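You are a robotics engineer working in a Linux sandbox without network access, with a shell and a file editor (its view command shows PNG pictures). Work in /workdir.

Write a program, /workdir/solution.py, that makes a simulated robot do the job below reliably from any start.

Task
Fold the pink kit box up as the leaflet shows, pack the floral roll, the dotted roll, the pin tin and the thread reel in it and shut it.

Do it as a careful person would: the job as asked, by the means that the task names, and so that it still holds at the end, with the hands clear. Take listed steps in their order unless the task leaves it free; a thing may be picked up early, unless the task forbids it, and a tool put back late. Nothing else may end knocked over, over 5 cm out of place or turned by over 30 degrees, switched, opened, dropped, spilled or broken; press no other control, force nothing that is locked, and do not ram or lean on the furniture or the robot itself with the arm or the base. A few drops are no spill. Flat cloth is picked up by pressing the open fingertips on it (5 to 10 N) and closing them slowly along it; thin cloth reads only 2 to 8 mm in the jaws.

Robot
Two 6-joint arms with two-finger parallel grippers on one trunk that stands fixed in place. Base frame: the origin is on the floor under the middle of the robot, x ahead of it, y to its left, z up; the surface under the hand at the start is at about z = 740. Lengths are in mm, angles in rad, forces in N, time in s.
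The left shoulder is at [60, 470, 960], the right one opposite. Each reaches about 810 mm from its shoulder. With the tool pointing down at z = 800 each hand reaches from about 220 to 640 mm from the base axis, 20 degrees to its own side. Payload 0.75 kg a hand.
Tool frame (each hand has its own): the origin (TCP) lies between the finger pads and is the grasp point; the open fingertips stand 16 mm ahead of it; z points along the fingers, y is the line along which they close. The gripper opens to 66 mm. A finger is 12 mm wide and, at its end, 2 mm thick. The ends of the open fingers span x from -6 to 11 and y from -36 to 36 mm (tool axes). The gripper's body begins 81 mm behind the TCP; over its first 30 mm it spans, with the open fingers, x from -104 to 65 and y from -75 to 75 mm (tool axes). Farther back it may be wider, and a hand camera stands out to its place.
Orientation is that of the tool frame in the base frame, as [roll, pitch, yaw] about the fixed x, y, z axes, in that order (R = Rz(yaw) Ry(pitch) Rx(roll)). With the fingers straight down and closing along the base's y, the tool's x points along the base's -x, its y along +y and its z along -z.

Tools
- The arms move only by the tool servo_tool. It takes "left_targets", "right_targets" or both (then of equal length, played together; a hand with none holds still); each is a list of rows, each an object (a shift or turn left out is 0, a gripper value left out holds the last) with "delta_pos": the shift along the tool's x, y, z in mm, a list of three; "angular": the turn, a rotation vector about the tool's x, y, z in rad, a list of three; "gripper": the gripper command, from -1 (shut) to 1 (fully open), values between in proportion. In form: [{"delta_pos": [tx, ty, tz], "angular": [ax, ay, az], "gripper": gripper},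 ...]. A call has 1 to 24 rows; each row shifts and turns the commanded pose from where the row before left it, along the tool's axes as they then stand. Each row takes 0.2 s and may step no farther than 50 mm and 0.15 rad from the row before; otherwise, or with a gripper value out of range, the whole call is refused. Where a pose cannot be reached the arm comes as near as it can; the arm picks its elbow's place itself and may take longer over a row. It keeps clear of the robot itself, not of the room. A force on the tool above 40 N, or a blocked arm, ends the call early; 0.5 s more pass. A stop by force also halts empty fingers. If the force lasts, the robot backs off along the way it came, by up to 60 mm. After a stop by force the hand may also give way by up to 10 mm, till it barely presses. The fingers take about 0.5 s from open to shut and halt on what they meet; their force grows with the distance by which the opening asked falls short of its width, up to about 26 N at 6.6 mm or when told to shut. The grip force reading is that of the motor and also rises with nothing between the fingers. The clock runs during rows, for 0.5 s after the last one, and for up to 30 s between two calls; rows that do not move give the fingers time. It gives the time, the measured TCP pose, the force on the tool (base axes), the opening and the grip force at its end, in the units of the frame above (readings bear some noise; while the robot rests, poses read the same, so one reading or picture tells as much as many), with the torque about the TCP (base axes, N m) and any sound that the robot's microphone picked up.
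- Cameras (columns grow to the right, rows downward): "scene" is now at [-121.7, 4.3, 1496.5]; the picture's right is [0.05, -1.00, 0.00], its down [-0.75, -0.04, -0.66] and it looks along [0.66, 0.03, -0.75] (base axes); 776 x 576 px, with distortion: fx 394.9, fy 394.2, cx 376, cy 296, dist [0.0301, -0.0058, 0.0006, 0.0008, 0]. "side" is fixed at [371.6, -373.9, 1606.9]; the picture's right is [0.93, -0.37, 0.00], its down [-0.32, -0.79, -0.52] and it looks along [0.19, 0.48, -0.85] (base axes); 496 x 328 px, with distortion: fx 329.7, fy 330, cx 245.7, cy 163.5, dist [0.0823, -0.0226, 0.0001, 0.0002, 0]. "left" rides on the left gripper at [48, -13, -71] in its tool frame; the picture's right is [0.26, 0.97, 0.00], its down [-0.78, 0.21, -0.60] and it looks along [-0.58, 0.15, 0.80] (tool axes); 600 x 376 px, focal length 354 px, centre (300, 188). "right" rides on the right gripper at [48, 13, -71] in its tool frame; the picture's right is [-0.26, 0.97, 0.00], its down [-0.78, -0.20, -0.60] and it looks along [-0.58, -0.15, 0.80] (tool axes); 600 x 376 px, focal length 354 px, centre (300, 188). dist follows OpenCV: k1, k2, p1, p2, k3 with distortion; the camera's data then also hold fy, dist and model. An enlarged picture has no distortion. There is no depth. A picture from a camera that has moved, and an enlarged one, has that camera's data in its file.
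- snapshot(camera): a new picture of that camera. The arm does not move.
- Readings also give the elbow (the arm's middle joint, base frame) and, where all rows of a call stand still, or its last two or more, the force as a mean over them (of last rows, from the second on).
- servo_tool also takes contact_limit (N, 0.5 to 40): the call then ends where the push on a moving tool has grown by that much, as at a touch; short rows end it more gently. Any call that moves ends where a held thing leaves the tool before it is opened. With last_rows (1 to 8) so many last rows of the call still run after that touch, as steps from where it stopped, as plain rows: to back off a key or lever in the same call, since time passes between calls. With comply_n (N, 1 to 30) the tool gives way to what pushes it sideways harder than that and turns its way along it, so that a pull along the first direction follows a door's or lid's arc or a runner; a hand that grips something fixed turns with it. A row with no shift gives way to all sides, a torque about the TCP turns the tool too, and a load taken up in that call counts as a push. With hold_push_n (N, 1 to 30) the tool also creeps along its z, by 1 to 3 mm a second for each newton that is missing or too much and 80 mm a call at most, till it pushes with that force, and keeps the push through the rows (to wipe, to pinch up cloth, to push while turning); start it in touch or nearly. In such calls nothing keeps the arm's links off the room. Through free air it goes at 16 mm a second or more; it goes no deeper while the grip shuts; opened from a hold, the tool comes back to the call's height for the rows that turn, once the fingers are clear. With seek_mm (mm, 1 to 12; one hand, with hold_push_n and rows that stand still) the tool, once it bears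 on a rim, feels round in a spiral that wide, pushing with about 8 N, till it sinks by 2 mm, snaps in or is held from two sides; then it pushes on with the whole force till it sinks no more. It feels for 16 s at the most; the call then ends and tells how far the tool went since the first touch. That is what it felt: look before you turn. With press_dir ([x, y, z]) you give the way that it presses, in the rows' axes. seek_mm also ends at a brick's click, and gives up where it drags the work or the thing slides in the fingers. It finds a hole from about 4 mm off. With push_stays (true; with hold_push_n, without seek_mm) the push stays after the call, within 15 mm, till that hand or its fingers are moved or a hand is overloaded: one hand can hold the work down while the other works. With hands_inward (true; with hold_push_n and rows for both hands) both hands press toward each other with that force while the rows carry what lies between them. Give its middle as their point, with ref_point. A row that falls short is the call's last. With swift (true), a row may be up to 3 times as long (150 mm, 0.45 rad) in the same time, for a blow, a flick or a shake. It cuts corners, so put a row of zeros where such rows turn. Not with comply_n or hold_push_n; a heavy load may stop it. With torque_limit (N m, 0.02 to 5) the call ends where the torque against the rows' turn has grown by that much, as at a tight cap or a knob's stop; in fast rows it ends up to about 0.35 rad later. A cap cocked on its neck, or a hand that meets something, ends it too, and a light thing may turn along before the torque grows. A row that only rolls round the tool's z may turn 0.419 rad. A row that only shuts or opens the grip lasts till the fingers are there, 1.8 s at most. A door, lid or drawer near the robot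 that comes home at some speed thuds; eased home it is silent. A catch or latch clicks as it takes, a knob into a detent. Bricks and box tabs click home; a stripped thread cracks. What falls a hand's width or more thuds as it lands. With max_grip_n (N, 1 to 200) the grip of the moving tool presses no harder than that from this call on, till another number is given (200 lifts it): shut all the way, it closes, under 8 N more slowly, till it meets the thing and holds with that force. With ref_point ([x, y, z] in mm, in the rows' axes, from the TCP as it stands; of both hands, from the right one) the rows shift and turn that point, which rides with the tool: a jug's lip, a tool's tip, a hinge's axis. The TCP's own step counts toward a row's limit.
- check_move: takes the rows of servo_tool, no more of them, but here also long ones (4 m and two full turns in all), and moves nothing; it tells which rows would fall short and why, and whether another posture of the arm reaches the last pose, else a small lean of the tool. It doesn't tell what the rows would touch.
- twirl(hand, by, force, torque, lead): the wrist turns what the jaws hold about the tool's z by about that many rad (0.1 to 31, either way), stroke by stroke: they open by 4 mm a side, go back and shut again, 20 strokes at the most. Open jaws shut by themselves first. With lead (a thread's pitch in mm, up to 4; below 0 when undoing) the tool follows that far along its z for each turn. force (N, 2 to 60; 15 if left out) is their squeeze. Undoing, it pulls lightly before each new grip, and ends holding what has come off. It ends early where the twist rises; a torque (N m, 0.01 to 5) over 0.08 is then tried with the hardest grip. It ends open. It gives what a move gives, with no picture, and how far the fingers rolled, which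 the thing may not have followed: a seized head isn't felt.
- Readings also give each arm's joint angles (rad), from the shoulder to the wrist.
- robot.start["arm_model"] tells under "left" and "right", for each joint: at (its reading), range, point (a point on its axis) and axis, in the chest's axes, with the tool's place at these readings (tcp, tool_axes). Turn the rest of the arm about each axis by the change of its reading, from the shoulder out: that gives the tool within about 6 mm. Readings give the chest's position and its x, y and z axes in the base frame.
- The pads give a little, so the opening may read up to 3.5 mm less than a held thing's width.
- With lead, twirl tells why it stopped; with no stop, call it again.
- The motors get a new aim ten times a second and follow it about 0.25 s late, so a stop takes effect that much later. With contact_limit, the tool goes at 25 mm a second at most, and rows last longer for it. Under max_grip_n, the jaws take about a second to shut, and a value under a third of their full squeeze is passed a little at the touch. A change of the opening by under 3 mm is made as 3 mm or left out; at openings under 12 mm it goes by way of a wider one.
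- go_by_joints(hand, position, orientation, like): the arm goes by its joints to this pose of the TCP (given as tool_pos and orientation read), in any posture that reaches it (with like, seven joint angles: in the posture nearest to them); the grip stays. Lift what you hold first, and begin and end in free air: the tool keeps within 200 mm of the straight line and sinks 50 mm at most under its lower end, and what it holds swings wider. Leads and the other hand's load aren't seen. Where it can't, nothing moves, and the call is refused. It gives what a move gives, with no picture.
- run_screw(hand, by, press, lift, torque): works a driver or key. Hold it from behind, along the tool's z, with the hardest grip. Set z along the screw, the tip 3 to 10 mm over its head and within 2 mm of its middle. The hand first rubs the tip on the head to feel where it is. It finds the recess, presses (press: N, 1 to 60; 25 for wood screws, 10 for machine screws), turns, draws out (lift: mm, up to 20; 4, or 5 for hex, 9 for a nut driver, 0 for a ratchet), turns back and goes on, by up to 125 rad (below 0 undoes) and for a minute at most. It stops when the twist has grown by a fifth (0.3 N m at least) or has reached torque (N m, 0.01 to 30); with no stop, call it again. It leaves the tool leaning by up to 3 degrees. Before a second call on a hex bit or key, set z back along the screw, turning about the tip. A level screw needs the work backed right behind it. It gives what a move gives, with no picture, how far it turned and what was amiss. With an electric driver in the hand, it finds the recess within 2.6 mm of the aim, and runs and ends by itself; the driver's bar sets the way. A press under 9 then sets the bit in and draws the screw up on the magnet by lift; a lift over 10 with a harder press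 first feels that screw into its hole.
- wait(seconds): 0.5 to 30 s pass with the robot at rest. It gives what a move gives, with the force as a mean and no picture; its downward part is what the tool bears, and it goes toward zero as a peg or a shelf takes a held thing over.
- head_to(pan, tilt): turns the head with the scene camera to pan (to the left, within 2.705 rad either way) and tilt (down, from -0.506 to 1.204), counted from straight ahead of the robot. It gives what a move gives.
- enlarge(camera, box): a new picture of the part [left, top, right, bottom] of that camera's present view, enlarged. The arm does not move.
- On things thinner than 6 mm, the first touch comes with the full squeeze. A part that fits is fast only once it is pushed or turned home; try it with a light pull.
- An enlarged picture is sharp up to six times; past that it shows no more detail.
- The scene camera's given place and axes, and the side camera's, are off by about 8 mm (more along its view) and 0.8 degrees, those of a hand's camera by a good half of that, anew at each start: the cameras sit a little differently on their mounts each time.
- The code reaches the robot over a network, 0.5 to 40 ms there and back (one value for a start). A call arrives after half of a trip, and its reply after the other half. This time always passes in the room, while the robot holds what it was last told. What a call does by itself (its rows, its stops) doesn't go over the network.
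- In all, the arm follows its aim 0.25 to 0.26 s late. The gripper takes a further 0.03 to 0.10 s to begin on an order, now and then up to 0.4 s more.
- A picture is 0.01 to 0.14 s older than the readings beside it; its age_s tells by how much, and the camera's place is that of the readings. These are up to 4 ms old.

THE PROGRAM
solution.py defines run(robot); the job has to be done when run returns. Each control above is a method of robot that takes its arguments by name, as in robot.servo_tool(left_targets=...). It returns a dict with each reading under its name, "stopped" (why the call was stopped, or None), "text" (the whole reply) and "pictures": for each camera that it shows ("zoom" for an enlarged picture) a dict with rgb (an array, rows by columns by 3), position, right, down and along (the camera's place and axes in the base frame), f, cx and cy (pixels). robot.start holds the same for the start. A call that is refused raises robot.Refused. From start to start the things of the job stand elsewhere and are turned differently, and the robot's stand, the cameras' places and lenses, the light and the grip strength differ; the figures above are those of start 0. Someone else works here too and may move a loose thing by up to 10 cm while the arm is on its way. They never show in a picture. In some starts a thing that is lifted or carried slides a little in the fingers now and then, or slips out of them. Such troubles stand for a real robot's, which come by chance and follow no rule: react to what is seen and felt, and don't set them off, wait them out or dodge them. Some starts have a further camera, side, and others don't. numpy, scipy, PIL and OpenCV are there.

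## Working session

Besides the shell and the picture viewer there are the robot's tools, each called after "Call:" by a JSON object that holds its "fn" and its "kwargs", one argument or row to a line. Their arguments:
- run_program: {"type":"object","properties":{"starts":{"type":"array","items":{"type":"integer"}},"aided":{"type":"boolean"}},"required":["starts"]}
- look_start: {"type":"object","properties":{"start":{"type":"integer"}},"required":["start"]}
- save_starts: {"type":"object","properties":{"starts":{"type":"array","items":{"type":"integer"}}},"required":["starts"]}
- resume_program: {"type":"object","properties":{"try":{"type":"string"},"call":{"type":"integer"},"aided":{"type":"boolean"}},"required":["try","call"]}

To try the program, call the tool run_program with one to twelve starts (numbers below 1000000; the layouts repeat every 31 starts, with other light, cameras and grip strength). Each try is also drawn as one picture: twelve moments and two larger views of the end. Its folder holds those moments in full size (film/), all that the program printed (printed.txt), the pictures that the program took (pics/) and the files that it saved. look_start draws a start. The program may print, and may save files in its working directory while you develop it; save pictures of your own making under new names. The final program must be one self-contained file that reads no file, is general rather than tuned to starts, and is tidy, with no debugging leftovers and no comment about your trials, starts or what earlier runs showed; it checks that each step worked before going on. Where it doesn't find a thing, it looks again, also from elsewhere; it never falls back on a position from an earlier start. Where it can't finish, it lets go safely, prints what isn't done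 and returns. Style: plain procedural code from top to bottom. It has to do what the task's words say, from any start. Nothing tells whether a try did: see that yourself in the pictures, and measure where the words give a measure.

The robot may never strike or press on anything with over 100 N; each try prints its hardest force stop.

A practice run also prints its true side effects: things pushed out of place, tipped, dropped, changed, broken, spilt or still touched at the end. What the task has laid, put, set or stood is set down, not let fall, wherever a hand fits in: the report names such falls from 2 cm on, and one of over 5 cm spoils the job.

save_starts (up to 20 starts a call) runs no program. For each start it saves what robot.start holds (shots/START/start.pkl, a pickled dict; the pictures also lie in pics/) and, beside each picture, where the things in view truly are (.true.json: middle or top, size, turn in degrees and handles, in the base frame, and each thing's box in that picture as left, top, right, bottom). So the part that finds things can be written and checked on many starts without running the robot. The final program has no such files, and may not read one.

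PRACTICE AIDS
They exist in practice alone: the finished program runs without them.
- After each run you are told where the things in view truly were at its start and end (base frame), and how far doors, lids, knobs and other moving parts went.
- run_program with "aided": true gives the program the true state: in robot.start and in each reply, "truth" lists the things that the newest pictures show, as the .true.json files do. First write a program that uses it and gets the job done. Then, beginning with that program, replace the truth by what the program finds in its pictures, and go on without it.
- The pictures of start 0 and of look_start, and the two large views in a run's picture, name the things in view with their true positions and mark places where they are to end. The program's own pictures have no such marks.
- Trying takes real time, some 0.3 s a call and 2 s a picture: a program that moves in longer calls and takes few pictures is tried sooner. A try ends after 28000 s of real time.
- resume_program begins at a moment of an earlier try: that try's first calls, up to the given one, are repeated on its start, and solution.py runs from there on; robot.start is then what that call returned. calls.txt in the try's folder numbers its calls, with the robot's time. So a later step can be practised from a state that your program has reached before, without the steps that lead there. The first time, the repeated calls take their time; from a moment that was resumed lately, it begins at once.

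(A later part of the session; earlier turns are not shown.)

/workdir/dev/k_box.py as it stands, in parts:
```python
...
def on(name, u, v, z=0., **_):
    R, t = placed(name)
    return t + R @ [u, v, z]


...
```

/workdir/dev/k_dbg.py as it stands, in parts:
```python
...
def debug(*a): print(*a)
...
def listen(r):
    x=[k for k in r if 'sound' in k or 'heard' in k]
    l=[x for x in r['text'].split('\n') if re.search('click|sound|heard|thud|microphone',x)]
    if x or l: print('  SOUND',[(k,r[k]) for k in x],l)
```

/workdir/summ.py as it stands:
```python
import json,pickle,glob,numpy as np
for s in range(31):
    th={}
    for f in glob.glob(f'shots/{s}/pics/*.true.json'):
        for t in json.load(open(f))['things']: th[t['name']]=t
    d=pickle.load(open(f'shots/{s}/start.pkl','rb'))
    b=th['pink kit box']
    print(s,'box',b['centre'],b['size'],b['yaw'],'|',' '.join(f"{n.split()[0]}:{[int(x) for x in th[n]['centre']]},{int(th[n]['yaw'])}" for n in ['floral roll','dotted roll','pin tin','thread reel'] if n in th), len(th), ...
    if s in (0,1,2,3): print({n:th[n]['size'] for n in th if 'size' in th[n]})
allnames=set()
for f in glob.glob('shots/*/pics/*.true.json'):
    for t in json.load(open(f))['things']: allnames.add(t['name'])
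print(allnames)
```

View /workdir/m.png

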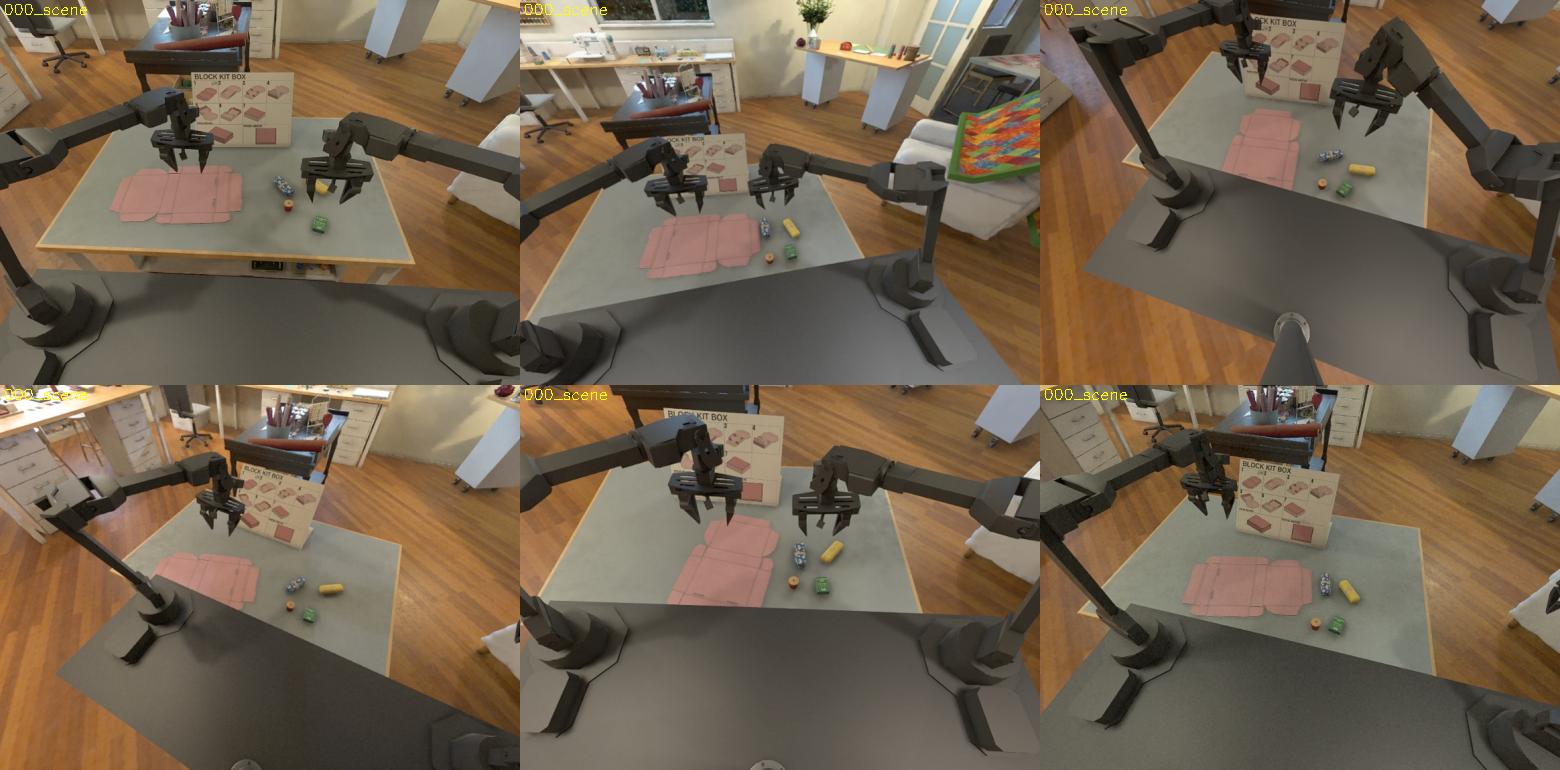

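```bash
cd /workdir; mkdir -p src; cat > dev/c1.py <<'E'
import pickle,json,glob,numpy as np,cv2
from scipy.spatial.transform import Rotation as Rot
np.set_printoptions(precision=2,suppress=True,linewidth=200)
def rz(a): c,s=np.cos(a),np.sin(a); return np.array([[c,-s,0],[s,c,0],[0,0,1]])
ims=[]
for s in range(31):
    d=pickle.load(open(f'shots/{s}/start.pkl','rb')); th={}
    for f in glob.glob(f'shots/{s}/pics/*.true.json'):
        for t in json.load(open(f))['things']: th[t['name']]=t
    b=th['pink kit box']; c=d['pictures']['scene']; R=np.stack([c['right'],c['down'],c['along']],1)
    K=np.array([[c['f'],0,c['cx']],[0,c.get('fy',c['f']),c['cy']],[0,0,1]])
    def col(X,r=2):
        u=cv2.projectPoints((np.array(X,float)-c['position'])@R,np.zeros(3),np.zeros(3),K,np.array(c.get('dist',[0]*5),float))[0].ravel().astype(int)
        p=c['rgb'][u[1]-r:u[1]+r+1,u[0]-r:u[0]+r+1].reshape(-1,3).mean(0); return np.array([np.log(p[0]/p[1]),np.log(p[2]/p[1]),p[1]/100])
    W=lambda u,v:np.array(b['centre'])+rz(np.radians(b['yaw']))@[u,v,0]
    out=[]
    for h in('left','right'):
        k=d['pictures'][h]; Rt=Rot.from_euler('xyz',d[h+'_orientation']).as_matrix(); out+=[Rt.T@(np.array(k['position'])-d[h+'_tool_pos']),Rt.T@k['along']]
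        f=cv2.GaussianBlur(k['rgb'].astype('f4'),(0,0),2)+1; rg=np.log(f[...,0]/f[...,1])[f[...,1]>60]; hh,e=np.histogram(rg,np.arange(-.3,.8,.02)); 
        out.append(np.array([e[np.argmax(hh[:25])],e[27+np.argmax(hh[27:])]]))
    print(s,b['centre'][:2],b['yaw'],'pink',col(W(0,30)),'table',np.median([col([x,y,740]) for x in(350,450,550,650) for y in(-270,-30,480)],0),out[2],out[5],*(out[:2] if s<3 else []))
E
python3 dev/c1.py; python3 summ.py | cut -d'|' -f2 | cut -c1-105 | head -36
```

```text
0 [550.0, 267.0] 4.0 pink [ 0.41 -0.14  0.95] table [ 0.03 -0.18  0.98] [0.08 0.46] [0.04 0.48] [ 48.31 -12.9  -71.08] [-0.58  0.15  0.8 ]
1 [367.0, 251.0] -10.0 pink [ 0.4  -0.14  0.98] table [ 0.   -0.16  0.98] [-0.04  0.36] [0.02 0.42] [ 48.13 -12.84 -70.74] [-0.58  0.15  0.8 ]
2 [394.0, 224.0] -71.0 pink [ 0.41 -0.17  0.99] table [ 0.   -0.18  1.01] [-0.06  0.36] [-0.02  0.4 ] [ 50.65 -13.36 -69.27] [-0.58  0.15  0.8 ]
3 [360.0, 323.0] 35.0 pink [ 0.35 -0.16  1.31] table [-0.03 -0.16  1.28] [-0.02  0.34] [-0.06  0.34]
4 [506.0, 218.0] 0.0 pink [ 0.35 -0.09  1.15] table [-0.03 -0.13  1.22] [-0.04  0.34] [0.   0.38]
5 [313.0, 300.0] -81.0 pink [ 0.44 -0.15  0.94] table [ 0.03 -0.15  0.95] [-0.02  0.38] [-0.02  0.4 ]
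6 [337.0, 288.0] -66.0 pink [ 0.44 -0.19  0.98] table [ 0.04 -0.2   0.98] [0.04 0.44] [-0.02  0.38]
7 [537.0, 308.0] -23.0 pink [ 0.42 -0.13  0.92] table [ 0.04 -0.16  0.95] [0.04 0.42] [0.02 0.42]
8 [320.0, 413.0] 18.0 pink [ 0.45 -0.16  1.02] table [ 0.06 -0.18  0.98] [0.02 0.4 ] [0.12 0.4 ]
9 [508.0, 176.0] 8.0 pink [ 0.38 -0.13  1.11] table [-0.02 -0.15  1.02] [-0.02  0.38] [0.04 0.46]
10 [435.0, 302.0] -14.0 pink [ 0.42 -0.16  1.03] table [ 0.05 -0.16  1.03] [-0.02  0.38] [0.  0.4]
11 [376.0, 364.0] -57.0 pink [ 0.4  -0.12  1.02] table [ 0.03 -0.16  1.03] [0.06 0.44] [0.   0.48]
12 [446.0, 244.0] 41.0 pink [ 0.35 -0.1   1.04] table [-0.02 -0.16  1.  ] [0.   0.38] [0.  0.4]
13 [369.0, 365.0] 26.0 pink [ 0.38 -0.1   1.11] table [-0.01 -0.11  1.11] [-0.02  0.38] [-0.02  0.4 ]
14 [453.0, 217.0] 26.0 pink [ 0.39 -0.13  1.13] table [ 0.01 -0.16  1.19] [0.02 0.4 ] [-0.04  0.36]
15 [334.0, 178.0] 23.0 pink [ 0.39 -0.17  1.08] table [-0.01 -0.19  1.14] [0.  0.4] [-0.02  0.4 ]
16 [422.0, 283.0] 45.0 pink [ 0.41 -0.19  0.99] table [ 0.01 -0.18  0.98] [0.  0.4] [-0.02  0.42]
17 [339.0, 295.0] -19.0 pink [ 0.35 -0.12  1.19] table [-0.02 -0.17  1.21] [-0.02  0.36] [-0.02  0.38]
18 [384.0, 213.0] 9.0 pink [ 0.33 -0.11  1.1 ] table [-0.06 -0.1   1.12] [0.04 0.42] [-0.06  0.34]
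19 [421.0, 248.0] 176.0 pink [ 0.42 -0.11  0.96] table [ 0.01 -0.11  0.96] [-0.02  0.38] [0.02 0.44]
20 [461.0, 159.0] 21.0 pink [ 0.41 -0.15  1.16] table [ 0.02 -0.17  1.25] [0.08 0.44] [-0.04  0.48]
21 [330.0, 330.0] -93.0 pink [ 0.43 -0.22  1.06] table [ 0.02 -0.23  1.13] [-0.02  0.38] [0.08 0.42]
22 [385.0, 256.0] -42.0 pink [ 0.43 -0.17  1.13] table [ 0.02 -0.15  1.19] [-0.02  0.38] [-0.08  0.34]
23 [433.0, 218.0] -5.0 pink [ 0.43 -0.16  0.93] table [ 0.02 -0.16  1.  ] [-0.04  0.36] [-0.06  0.36]
24 [453.0, 213.0] 21.0 pink [ 0.39 -0.13  1.04] table [-0.   -0.14  1.09] [0.   0.38] [-0.04  0.36]
25 [401.0, 349.0] 39.0 pink [ 0.42 -0.16  0.92] table [ 0.   -0.15  0.92] [0.02 0.4 ] [0.  0.4]
26 [449.0, 350.0] -1.0 pink [ 0.4  -0.14  0.93] table [ 0.04 -0.14  0.86] [0.04 0.42] [-0.06  0.36]
27 [315.0, 170.0] -102.0 pink [ 0.42 -0.13  0.99] table [ 0.02 -0.15  1.05] [0.  0.4] [-0.04  0.38]
28 [407.0, 340.0] -93.0 pink [ 0.47 -0.19  0.98] table [ 0.07 -0.18  1.02] [0.04 0.44] [0.   0.42]
29 [396.0, 364.0] -167.0 pink [ 0.38 -0.16  0.93] table [-0.03 -0.15  0.93] [0.  0.4] [0.1 0.4]
30 [303.0, 237.0] -108.0 pink [ 0.47 -0.15  1.17] table [ 0.08 -0.17  1.23] [-0.04  0.36] [-0.04  0.34]
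 floral:[587, -66, 754],-55 dotted:[597, -192, 754],-45 pin:[416, -183, 750],-107 thread:[486, -79, 757],
{'pink kit box': [203.0, 153.0, 3.0], 'floral roll': [36.0, 100.0, 28.0], 'pink kit box inside': [176.0, 
 floral:[446, -67, 754],-73 dotted:[370, -201, 754],104 pin:[260, -169, 750],-126 thread:[338, -105, 757]
{'pink kit box': [203.0, 153.0, 3.0], 'floral roll': [36.0, 100.0, 28.0], 'pink kit box inside': [176.0, 
 floral:[510, -2, 754],-66 dotted:[464, -139, 754],97 pin:[331, -125, 750],-96 thread:[316, -40, 757],-16
{'pink kit box': [203.0, 153.0, 3.0], 'floral roll': [36.0, 100.0, 28.0], 'pink kit box inside': [176.0, 
 floral:[445, -17, 754],-75 dotted:[451, -133, 754],59 pin:[262, -133, 750],-83 thread:[307, -38, 757],-1
{'pink kit box': [203.0, 153.0, 3.0], 'floral roll': [36.0, 100.0, 28.0], 'pink kit box inside': [176.0, 
 floral:[567, -110, 754],72 dotted:[536, -186, 754],96 pin:[434, -146, 750],-99 thread:[371, -64, 757],-1
 floral:[422, 34, 754],33 dotted:[392, -101, 754],8 pin:[288, -53, 750],-113 thread:[277, 33, 757],-157 1
 floral:[377, 52, 754],144 dotted:[492, -29, 754],-15 pin:[269, -93, 750],-95 thread:[270, 18, 757],170 1
 floral:[563, 17, 754],86 dotted:[606, -72, 754],-69 pin:[454, -50, 750],-114 thread:[446, 27, 757],-173 
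 floral:[435, 94, 754],66 dotted:[485, -51, 754],-147 pin:[325, -7, 750],-87 thread:[321, 75, 757],166 16
 floral:[560, -101, 754],-148 dotted:[489, -249, 754],28 pin:[390, -250, 750],-112 thread:[392, -118, 757
 floral:[483, 47, 754],-84 dotted:[530, -42, 754],-56 pin:[329, -100, 750],-71 thread:[360, -1, 757],-174
 floral:[481, 45, 754],134 dotted:[496, -62, 754],-81 pin:[331, -64, 750],-93 thread:[384, 36, 757],166 1
 floral:[453, -50, 754],-172 dotted:[500, -195, 754],-12 pin:[316, -161, 750],-93 thread:[369, -98, 757],
 floral:[374, 53, 754],-21 dotted:[494, -83, 754],122 pin:[319, -97, 750],-84 thread:[296, 2, 757],-148 1
 floral:[466, -114, 754],-122 dotted:[519, -252, 754],-66 pin:[310, -195, 750],-103 thread:[372, -101, 75
 floral:[436, -90, 754],105 dotted:[411, -192, 754],-160 pin:[274, -190, 750],-102 thread:[286, -54, 757]
 floral:[492, 46, 754],80 dotted:[443, -94, 754],2 pin:[296, -82, 750],-90 thread:[335, -6, 757],179 16 [
 floral:[448, 28, 754],-97 dotted:[428, -77, 754],6 pin:[329, -104, 750],-64 thread:[261, -6, 757],-179 1
 floral:[419, -18, 754],-70 dotted:[469, -130, 754],-56 pin:[337, -97, 750],-97 thread:[272, -6, 757],-17
 floral:[430, -85, 754],-90 dotted:[406, -200, 754],-73 pin:[293, -168, 750],-84 thread:[273, -78, 757],1
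 floral:[464, -100, 754],104 dotted:[496, -190, 754],113 pin:[337, -172, 750],-108 thread:[351, -105, 757
 floral:[461, 79, 754],151 dotted:[428, -51, 754],-93 pin:[298, 6, 750],-91 thread:[276, 87, 757],-153 16
 floral:[491, -41, 754],-83 dotted:[450, -130, 754],-140 pin:[322, -108, 750],-99 thread:[324, -22, 757],
 floral:[382, -68, 754],-16 dotted:[484, -190, 754],75 pin:[279, -169, 750],-100 thread:[299, -107, 757],
 floral:[535, -123, 754],173 dotted:[524, -224, 754],-102 pin:[334, -192, 750],-83 thread:[376, -117, 757
 floral:[451, 29, 754],105 dotted:[453, -93, 754],30 pin:[286, -88, 750],-112 thread:[269, 32, 757],-156 
 floral:[552, 23, 754],-109 dotted:[558, -90, 754],7 pin:[441, -81, 750],-121 thread:[432, 37, 757],174 1
 floral:[422, -86, 754],93 dotted:[441, -198, 754],52 pin:[305, -154, 750],-84 thread:[305, -61, 757],176
 floral:[470, 33, 754],46 dotted:[471, -60, 754],83 pin:[362, -104, 750],-74 thread:[320, -5, 757],-151 1
 floral:[475, 19, 754],-80 dotted:[462, -72, 754],-52 pin:[312, -47, 750],-102 thread:[291, 24, 757],-159
 floral:[481, -52, 754],36 dotted:[438, -201, 754],-54 pin:[324, -162, 750],-62 thread:[301, -93, 757],-1
{'dotted roll', 'pin tin', 'pink kit box right lid wing', 'pink kit box left lid wing', 'pink kit box lef
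```

```bash
cd /workdir/src; df -h /workdir | tail -1; cat > a_core.py <<'E'
"""Fold the pink kit box, pack the four things in it and shut it.

Lengths are in mm and forces in N. Joint angles and the box's yaw are in rad, all other angles in degrees.
The box's own axes are u (along its front) and v (from its front to its back)."""
import re
from types import SimpleNamespace

import cv2
import numpy as np
from scipy import ndimage as ndi
from scipy.linalg import block_diag
from scipy.optimize import least_squares
from scipy.spatial.transform import Rotation

rad, deg = np.radians, np.degrees
S = SimpleNamespace()       # what is known of the robot and the room


class Unfinished(Exception):
    """A step of the job could not be done."""


class Stopped(Exception):
    """A motion did not go as planned."""


# ---------------------------------------------------------------- geometry

UP = np.array([0., 0., 1.])
TABLE = 740.


def rotv(w):
    return cv2.Rodrigues(np.asarray(w, float))[0]


def logv(R):
    return Rotation.from_matrix(R).as_rotvec()


def ry(a):
    c, s = np.cos(a), np.sin(a)
    return np.array([[c, 0, s], [0, 1, 0], [-s, 0, c]])


def rz(a):
    c, s = np.cos(a), np.sin(a)
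    return np.array([[c, -s, 0], [s, c, 0], [0, 0, 1]])


def wrap(a):
    return (a + np.pi) % (2 * np.pi) - np.pi


def norm(v):
    return np.linalg.norm(v, axis=-1)


def heading(az):
    return np.array([np.cos(rad(az)), np.sin(rad(az)), 0])


def azimuth(v):
    return deg(np.arctan2(v[1], v[0]))


def down(yaw, tilt=0., toward=0.):
    """Fingers down, closing along the azimuth yaw + 90, then tipped to point toward an azimuth."""
    return rotv(rad(tilt) * heading(toward - 90)) @ rz(rad(yaw)) @ np.diag([-1., 1, -1])


def ramp(a, b, pace):
    return np.linspace(a, b, int(abs(b - a) / pace) + 2)[1:]


def through(points, pace):
    """Fill in a list of parameter rows; pace is the largest change per row for each parameter."""
    points = np.array(points, float)
    rows = [points[0]]
    for a, b in zip(points, points[1:]):
        n = int(np.max(abs(b - a)[:len(pace)] / pace)) + 1
        rows += [a + (b - a) * k / n for k in range(1, n + 1)]
    return rows


# ---------------------------------------------------------------- the arms

HANDS = ('left', 'right')
SIGN = {'left': 1, 'right': -1}
UPPER, FORE, HAND, CRANK = 305.94, 300.0, 199.8, 0.1974
LIMITS = np.array([[-3.05, 3.05], [-1.81, 1.22], [0.035, 3.10], [-3.05, 3.05], [-1.83, 2.19], [-3.05, 3.05]])
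GAIN = np.array([85, 250, 220, 45, 70, 20.])        # joint stiffness, N m / rad
PLATE_X, PLATE_Z = 175., 860.                       # front edge of the plate that carries the arms
TIP = np.array([2.5, 0, 16.])                       # between the fingertips, in the tool frame
NO_FORCE = np.zeros(6)
IMPOSSIBLE = 10.                                    # a cost from here on rules a choice out
HULL = np.array([[15, 76, -74], [-15, 76, -74], [15, -76, -74], [-15, -76, -74], [0, 76, -99], [0, -76, -99], [62, 0, -82],
                 [-105, 21, -115], [-105, -21, -115], [-80, 0, -96], [30, 0, -200], [-30, 0, -200], [0, 30, -200], [0, -30, -200]])
PALM = np.array([[0, 55, -87, 27], [0, -55, -87, 27], [0, 0, -87, 30], [50, 0, -82, 22], [-82, 0, -117, 36], [-40, 0, -115, 30],
                 [0, 0, -120, 48], [0, 0, -165, 45], [0, 0, -205, 45]])

# The calibration vector: per hand six joint offsets and its camera's shift and turn, then those of the scene camera.
FIRST = {'left': 0, 'right': 12, 'scene': 24}
DOUBT = np.r_[([.03] * 6 + [4] * 3 + [.006] * 3) * 2, [6] * 3, [.01] * 3]


def other(h):
    return 'left' if h == 'right' else 'right'


def shoulder(h):
    return np.array([60., 470. * SIGN[h], 960.])


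def offset(h):
    return S.cal[FIRST[h]:FIRST[h] + 6]


def links(h, q):
    """Tool position and rotation, elbow and wrist for the joint angles q."""
    F = rz(q[0]) @ ry(q[1] + q[2])
    R = F @ rz(q[3]) @ ry(q[4]) @ rz(q[5])
    elbow = shoulder(h) + UPPER * (rz(q[0]) @ ry(q[1] + CRANK))[:, 2]
    wrist = elbow + FORE * F[:, 2]
    return wrist + HAND * R[:, 2], R, elbow, wrist


def fk(h, q):
    return links(h, q)[:2]


def jacobian(h, q):
    p, R, e, w = links(h, q)
    s, A = shoulder(h), rz(q[0])
    F = A @ ry(q[1] + q[2])
    axes = np.array([UP, A[:, 1], A[:, 1], F[:, 2], (F @ rz(q[3]))[:, 1], R[:, 2]])
    return np.c_[np.cross(axes, p - np.array([s, s, e, w, w, w])), axes].T


def ik(h, p, R, seed=None):
    """Joint angles for a pose: nearest to the seed, or with the wrist unwound."""
    d = p - HAND * R[:, 2] - shoulder(h)
    waist = np.arctan2(d[1], d[0])
    bend = np.arccos(np.clip((d @ d - UPPER ** 2 - FORE ** 2) / (2 * UPPER * FORE), -1, 0.995))
    lift = np.arctan2(np.hypot(d[0], d[1]), d[2]) - np.arctan2(FORE * np.sin(bend), UPPER + FORE * np.cos(bend))
    M = (rz(waist) @ ry(lift + bend)).T @ R
    w = np.array([np.arctan2(M[1, 2], M[0, 2]), np.arccos(np.clip(M[2, 2], -1, 1)), np.arctan2(M[2, 1], -M[2, 0])])
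    if seed is not None:
        both = [seed[3:] + wrap(x - seed[3:]) for x in (w, w * [1, -1, 1] + [np.pi, 0, np.pi])]
        w = min(both, key=lambda x: np.abs(x - seed[3:]).sum())
    return np.r_[waist, lift - CRANK, bend + CRANK, w]


def strain(h, poses):
    """How awkward a run of poses is for an arm; impossible where it is out of reach or meets the plate or the leaflet."""
    q, worst = None, 0.
    front, right, left = S.leaflet
    for p, R in (x[:2] for x in poses):
        q = ik(h, p, R, q)
        reach = norm(p - HAND * R[:, 2] - shoulder(h))
        x, y, z = (p + HULL @ R.T).T
        inside = max(np.minimum(PLATE_X - x, PLATE_Z + 15 - z).max(), np.min([x - front, y - right, left - y], 0).max(), reach - 597)
        beyond = max(np.max(LIMITS[:, 0] + .08 - q), np.max(q - LIMITS[:, 1] + .08), .12 - q[4], inside / 100)
        worst = max(worst, IMPOSSIBLE + beyond if beyond > 0 else abs(q[5]) + max(0, reach - 560) / 20)
    return worst


def balls(h, q, width=0., fingers_only=False):
    """An arm as a set of balls: middle and radius."""
    p, R, e, w = links(h, q)
    hand = [[TIP[0], side * (width / 2 + 1 + .22 * s), TIP[2] - s, 7 + .33 * s] for s in (3, 13, 25, 40, 58) for side in (1, -1)]
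    hand = np.array(hand) if fingers_only else np.vstack([hand, PALM])
    arm = [np.r_[a + (b - a) * t, 42] for a, b in ((w, e), (e, shoulder(h))) for t in np.linspace(.15, 1, 7) if not fingers_only]
    return np.vstack([np.c_[p + hand[:, :3] @ R.T, hand[:, 3]]] + arm)


def gap(h, poses):
    """The least room that a run of poses leaves to the other arm."""
    theirs = balls(other(h), S.aim[other(h)] + offset(other(h)), opening(other(h)))
    mine = np.vstack([balls(h, ik(h, *x[:2])) for x in poses])
    return np.min(norm(mine[:, None, :3] - theirs[:, :3]) - mine[:, 3:] - theirs[:, 3])


def joints(h):
    """The six joint readings, made to agree with the finer reading of the tool's position."""
    s = -SIGN[h]
    q = np.array(S.r[h + '_joint angles'])[[0, 1, 3, 4, 5, 6]] * [s, 1, 1, s, 1, s]
    return q + np.linalg.pinv(jacobian(h, q)[:3]) @ (S.r[h + '_tool_pos'] - fk(h, q)[0])


def pose(h):
    """Where the tool is."""
    return fk(h, joints(h) + offset(h))


def aimed(h):
    """Where the tool was last meant to be."""
    return fk(h, S.aim[h] + offset(h))


def opening(h):
    return S.r[h + '_opening']


def lead(h, q, way, wrench):
    """How far the command must run ahead of soft joints, for friction, sag and a wanted wrench."""
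    (p, R, e, w), J, s = links(h, q), jacobian(h, q), shoulder(h)
    pivots, sag = np.array([s, s, e, w, w, w]), np.zeros(6)
    for last, mass, at in ((1, .8, s + (e - s) * .65), (3, .9, (e + w) / 2), (5, .75, p + R @ [-15, 0, -115])):
        sag[:last + 1] += np.sum(J[3:].T * np.cross(at - pivots, [0, 0, -9.81e-3 * mass]), 1)[:last + 1]
    friction = way * ([5, 4, 7.5, 2.5, 1.8, 4.3] + abs(sag) * [0, 1.15, .2, 0, 0, 0])
    return (friction - sag * [0, 2.6, 3.4, 10, 12, 0] + [0, 0, 0, 0, 2, 0] + J.T @ wrench / GAIN) / 1000


# ---------------------------------------------------------------- motion

def call(name, **arguments):
    try:
        reply = getattr(S.robot, name)(**arguments)
    except S.robot.Refused as refusal:
        debug('REFUSED', name, refusal)  #D
        raise Stopped(str(refusal))
    listen(name, reply)  #D
    if 'left_tool_pos' in reply:
        S.r = reply
    S.clicks += str(reply.get('heard')).count('click')
    return reply


def take_over():
    """Plan on from where the arms are, and make that their own commanded pose."""
    for h in HANDS:
        S.aim[h], S.cmd[h] = joints(h), joints(h)
        S.way[h], S.wrench[h], S.trim[h] = np.zeros(6), NO_FORCE, np.zeros(3)
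    for h in HANDS:
        q = S.aim[h] + lead(h, S.aim[h], S.way[h], NO_FORCE)
        p, R = fk(h, q)
        try:
            call('go_by_joints', hand=h, position=p.tolist(), orientation=Rotation.from_matrix(R).as_euler('xyz').tolist(),
                 like=list(S.r[h + '_joint angles']))
            S.cmd[h] = q
        except Stopped:
            pass


def step(p, R, wrench=NO_FORCE, width=None):
    """One row of a path: a tool pose, the wrench that the tool is to exert there, and the jaws' opening."""
    return np.asarray(p, float), R, wrench, width


def touch(at, R, force=(0, 0, 0), width=None, tip=TIP):
    """The step that has a point of the tool at a place, exerting a force."""
    return step(at - R @ tip, R, np.r_[force, np.cross(R @ tip, force)], width)


def command(h, row):
    """The joint angles to command for a step."""
    p, R, wrench, _ = row
    q = ik(h, p, R, S.aim[h] + offset(h)) - offset(h)
    change = q - S.aim[h]
    if wrench.any():
        load = np.clip(jacobian(h, q).T @ wrench / 2000, -1, 1)
        S.way[h] = np.clip(load + change / .002, np.maximum(load, 0) - 1, np.minimum(load, 0) + 1)
    else:
        S.way[h] = np.clip(S.way[h] + change / 4e-4, -1, 1)
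    S.aim[h], S.wrench[h] = q, wrench
    q = ik(h, p + S.trim[h], R, q + offset(h)) - offset(h)
    return q + lead(h, q, S.way[h], wrench)


def rows_for(paths, still):
    """The rows of servo_tool for a path of one hand or both, and the step that each row belongs to."""
    rows, steps = {h: [] for h in paths}, []
    for i in range(max(map(len, paths.values())) + still):
        wanted = {h: path[min(i, len(path) - 1)] for h, path in paths.items()}
        moves = {}
        for h in paths:
            p0, R0 = fk(h, S.cmd[h])
            S.cmd[h] = command(h, wanted[h])
            p1, R1 = fk(h, S.cmd[h])
            moves[h] = R0.T @ (p1 - p0), logv(R0.T @ R1)
        parts = int(max(max(norm(d) / 49, norm(w) / .147) for d, w in moves.values())) + 1
        steps += [i] * parts
        for h, (d, w) in moves.items():
            for k in range(parts):
                rows[h].append({'delta_pos': (rotv(-w * k / parts) @ d / parts).tolist(), 'angular': (w / parts).tolist()})
            if wanted[h][3] is not None:
                rows[h][-parts]['gripper'] = float(np.clip(wanted[h][3] / 33 - 1, -1, 1))
    return rows, steps


def play(paths, still=0, resumes=4, **options):
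    """Run a path for one hand or both. Card that comes away from between the fingers is no reason to stop."""
    audit(paths)  #D
    rows, steps = rows_for(paths, still)
    for i in range(0, len(steps), 24):
        why = call('servo_tool', **{h + '_targets': rows[h][i:i + 24] for h in rows}, **options)['stopped']
        if not why:
            continue
        debug('STOP', why)  #D
        rest, trims = {h: [step(*aimed(h), S.wrench[h])] for h in HANDS}, dict(S.trim)
        take_over()
        row = re.search(r'row (\d+)', why)
        if 'held thing' not in why or S.carrying or not row or not resumes:
            raise Stopped(why)
        done = steps[min(i + int(row[1]), len(steps) - 1)]
        rest.update({h: path[min(done, len(path) - 1):] for h, path in paths.items()})
        S.trim = trims
        return play(rest, still, resumes - 1, **options)
    for h in rows:
        (p, R), (p1, R1) = pose(h), aimed(h)
        if norm(p1 - p) > 40 or norm(logv(R.T @ R1)) > .25:
            debug('ASTRAY', h, p, p1)  #D
            take_over()
            raise Stopped('the arm did not follow')


def line(a, b, pace=35., wrench=NO_FORCE):
    w = logv(a[1].T @ b[1])
    n = int(max(norm(b[0] - a[0]) / pace, norm(w) / .12)) + 1
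    return [step(a[0] + (b[0] - a[0]) * t, a[1] @ rotv(w * t), wrench) for t in np.arange(1, n + 1) / n]


def go(h, goal, pace=35., still=0):
    play({h: line(aimed(h), goal, pace)}, still)


def jaws(h, width, still=2, **options):
    play({h: [step(*aimed(h), S.wrench[h], width)]}, still, **options)


def route(h, goal, height, width):
    """A path up to a free height, across with the wrist unwinding, and down to the goal."""
    here, (p, R) = aimed(h), goal[:2]
    a, b = np.r_[here[0][:2], max(TABLE + height, here[0][2])], np.r_[p[:2], max(TABLE + height, p[2])]
    qa, qb = ik(h, a, here[1], S.aim[h] + offset(h)), ik(h, b, R)
    n = int(max(norm(b - a) / 42, norm((qb - qa)[3:]) / .135)) + 1
    across = [step(a + (b - a) * t, fk(h, qa + (qb - qa) * t)[1], width=width) for t in np.arange(1, n + 1) / n]
    return line(here, (a, here[1])) + across + line((b, R), (p, R), 30)


def travel(h, goal, height=110., width=None, still=0):
    S.trim[h] = np.zeros(3)
    play({h: route(h, goal, height, width)}, still)


def trim(h):
    """Take up what the tool lacks of its aim in free air."""
    S.trim[h] = S.trim[h] + np.clip(aimed(h)[0] - pose(h)[0], -6, 6)


def raised(goal, rise):
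    return goal[0] + rise * UP, goal[1]


def lift_off(h, rise=80, width=None):
    """Take the load off, open the jaws if told, and rise."""
    p, R = aimed(h)
    unload = [step(p, R, S.wrench[h] * k) for k in (.6, .3, 0)] + [step(p, R, width=width)] * (3 if width else 0)
    play({h: unload + line((p, R), (p + rise * UP, R), 20)})


def back_off():
    """After a stop: each hand that is down at the work lets go and draws back."""
    S.carrying = False
    for h in HANDS:
        for _ in range(3):
            try:
                p, R = aimed(h)
                if p[2] < TABLE + 100:
                    play({h: [step(p, R, width=min(66, opening(h) + 18))]}, 2, max_grip_n=200)
                    go(h, (p - 25 * R[:, 2], R), 10)
                    go(h, (np.r_[(p - 25 * R[:, 2])[:2], TABLE + 125], R), 15)
                break
            except Stopped:
                pass


def park(*hands, height=110.):
    """Put hands aside, out of each other's way and out of the scene camera's view."""
    goals = {h: (np.array([310., 440. if h == 'left' else -330., 930.]), down(0)) for h in hands or HANDS}
    paths = {h: route(h, goal, height, 66) for h, goal in goals.items() if norm(aimed(h)[0] - goal[0]) > 15}
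    for h in paths:
        S.trim[h] = np.zeros(3)
    if paths:
        play(paths)


E
cat > b_box.py <<'E'
# ---------------------------------------------------------------- the box

CARD = 3.
SIDES = ('left side', 'right side')


def mirrored(half):
    return half + [(-u, v) for u, v in half[::-1]]


def box_panels():
    """Each panel's parent, a point of its crease, its outward direction and its outline, all on the flat blank."""
    panels = {
        'base': (None, (0, 0), (0, 0), mirrored([(101.5, -76.5), (101.5, 76.5)])),
        'front wall': ('base', (0, -76.5), (0, -1), mirrored([(103, -76.5), (103, -121.5)])),
        'wall top': ('front wall', (0, -121.5), (0, -1), mirrored([(99.5, -121.5), (99.3, -128.4)])),
        'inner wall': ('wall top', (0, -128.4), (0, -1),
                       mirrored([(99.3, -128.4), (97, -172.3), (75, -172.3), (73, -175), (40, -175), (38, -172.3)])),
        'back wall': ('base', (0, 76.5), (0, 1), mirrored([(102.3, 76.5), (102.3, 121.4)])),
        'lid': ('back wall', (0, 121.4), (0, 1), mirrored([(98.7, 121.4), (98.7, 264.7)])),
        'lid flap': ('lid', (0, 264.7), (0, 1), mirrored([(92.4, 264.7), (81, 301.5)]))}
    halves = {
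        'side': ('base', (101.5, 0), (1, 0), [(101.5, -74.6), (147.2, -74.6), (147.2, 74.6), (101.5, 74.6)]),
        'front ear': ('side', (125, -73.2), (0, -1), [(105.7, -73.2), (105.7, -132.5), (135.7, -132.5), (145.6, -112.5), (145.6, -73.2)]),
        'back ear': ('side', (125, 73.2), (0, 1), [(105.7, 73.2), (105.7, 126), (135.7, 126), (145.6, 106.5), (145.6, 73.2)]),
        'lid wing': ('lid', (97.3, 207), (1, 0), [(97.3, 130), (105, 131), (120, 144.5), (135, 169), (135, 245), (97.3, 259)])}
    for half, s in (('left ', -1), ('right ', 1)):
        for name, (parent, pivot, out, outline) in halves.items():
            flipped = [(s * u, v) for u, v in [pivot, out] + outline]
            panels[half + name] = (half + parent if parent == 'side' else parent, flipped[0], flipped[1], flipped[2:])
    return panels


PANELS = box_panels()
NAMES = list(PANELS)


def lineage(name):
    """A panel and those that it hangs on."""
    return [name] + lineage(PANELS[name][0]) if name else []


CARRIES = np.array([[name in lineage(child) for child in NAMES] for name in NAMES])


def placed(name, angles=None, box=None):
    """Rotation and shift that take a panel from the flat blank (z = 0 in the card's middle) to where it is."""
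    parent, pivot, out, _ = PANELS[name]
    if parent is None:
        box = S.box if box is None else box
        return rz(box[2]), np.array([box[0], box[1], TABLE + CARD / 2])
    R, t = placed(parent, angles, box)
    turn, pivot = rotv(rad((angles or {}).get(name, S.ang[name])) * np.array([out[1], -out[0], 0.])), np.r_[pivot, 0.]
    return R @ turn, t + R @ (pivot - turn @ pivot)


def outlines(angles=None, box=None):
    """The corners of each panel, where they are."""
    frames = [placed(name, angles, box) for name in NAMES]
    return [t + np.array(PANELS[name][3]) @ R[:, :2].T for name, (R, t) in zip(NAMES, frames)]


def along(u, v, z=0.):
    """A direction given in the box's axes."""
    return rz(S.box[2]) @ [u, v, z]


def spot(u, v, z=0.):
    """A point given in the box's axes, z above the table."""
    return np.r_[S.box[:2], TABLE] + along(u, v, z)


def blank_map():
    """Which panel lies where on the flat blank, counted from 1, at four cells to the mm."""
    cells = np.zeros((2000, 1280), 'uint8')
    slots = [[(s * 38, -67.5), (s * 75, -67.5), (s * 75, -72), (s * 38, -72)] for s in (1, -1)]
    for k, outline in list(enumerate((x[3] for x in PANELS.values()), 1)) + [(0, slot) for slot in slots]:
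        cv2.fillPoly(cells, [np.round((np.array(outline) + [160, 185]) * 4).astype('i4')], k)
    return cells


BLANK = blank_map()


def panel_at(points):
    cell = np.clip((points + [160, 185]) * 4 + .5, 0, [1279, 1999]).astype(int)
    return BLANK[cell[..., 1], cell[..., 0]]


def rim_points():
    """Points round both faces of all panels: their panel, place and outward direction, and whether the card is cut there."""
    rows = []
    for k, (_, _, _, outline) in enumerate(PANELS.values()):
        outline = np.array(outline, float)
        turning = np.sign(cv2.contourArea(outline.astype('f4'), True))
        for a, b in zip(outline, np.roll(outline, -1, 0)):
            length = norm(b - a)
            u, v = (b - a) / length
            for s in np.linspace(2.5, length - 2.5, int(length / 4.5)):
                rows += [[k, a[0] + s * u, a[1] + s * v, z, turning * v, -turning * u, 0] for z in (CARD / 2, -CARD / 2)]
    rows = np.array(rows)
    return SimpleNamespace(panel=rows[:, 0].astype(int), place=rows[:, 1:4], out=rows[:, 4:],
                           cut=panel_at(rows[:, 1:3] + 1.5 * rows[:, 4:6]) == 0)


RIM = rim_points()


def rim_now(frames):
    """Where the rim points are, their outward directions, and the normals of their faces."""
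    R, t = np.array([x[0] for x in frames])[RIM.panel], np.array([x[1] for x in frames])[RIM.panel]
    return t + np.einsum('nij,nj->ni', R, RIM.place), np.einsum('nij,nj->ni', R, RIM.out), R[:, :, 2] * np.sign(RIM.place[:, 2:])


def cast(eye, rays, frames):
    """For each ray, the panel that it meets first (-1 for none), and whether that is pink there and not a cut edge."""
    depth, panel, pink = np.full(len(rays), np.inf), np.full(len(rays), -1), np.zeros(len(rays), bool)
    for k, (R, t) in enumerate(frames):
        e, d = (eye - t) @ R, rays @ R
        s = (np.copysign(CARD / 2, e[2]) * np.array([[1], [0], [-1]]) - e[2]) / (d[:, 2] + 1e-9)
        cells = panel_at(e[:2] + s[..., None] * d[:, :2])
        first = np.where((cells == k + 1) & (s > 0), s, np.inf).min(0)
        nearer = first < depth
        depth[nearer], panel[nearer], pink[nearer] = first[nearer], k, cells[0, nearer] > 0
    return panel, pink


E
```

```text
/dev/vda        252G  2.1G   80G   3% /
```

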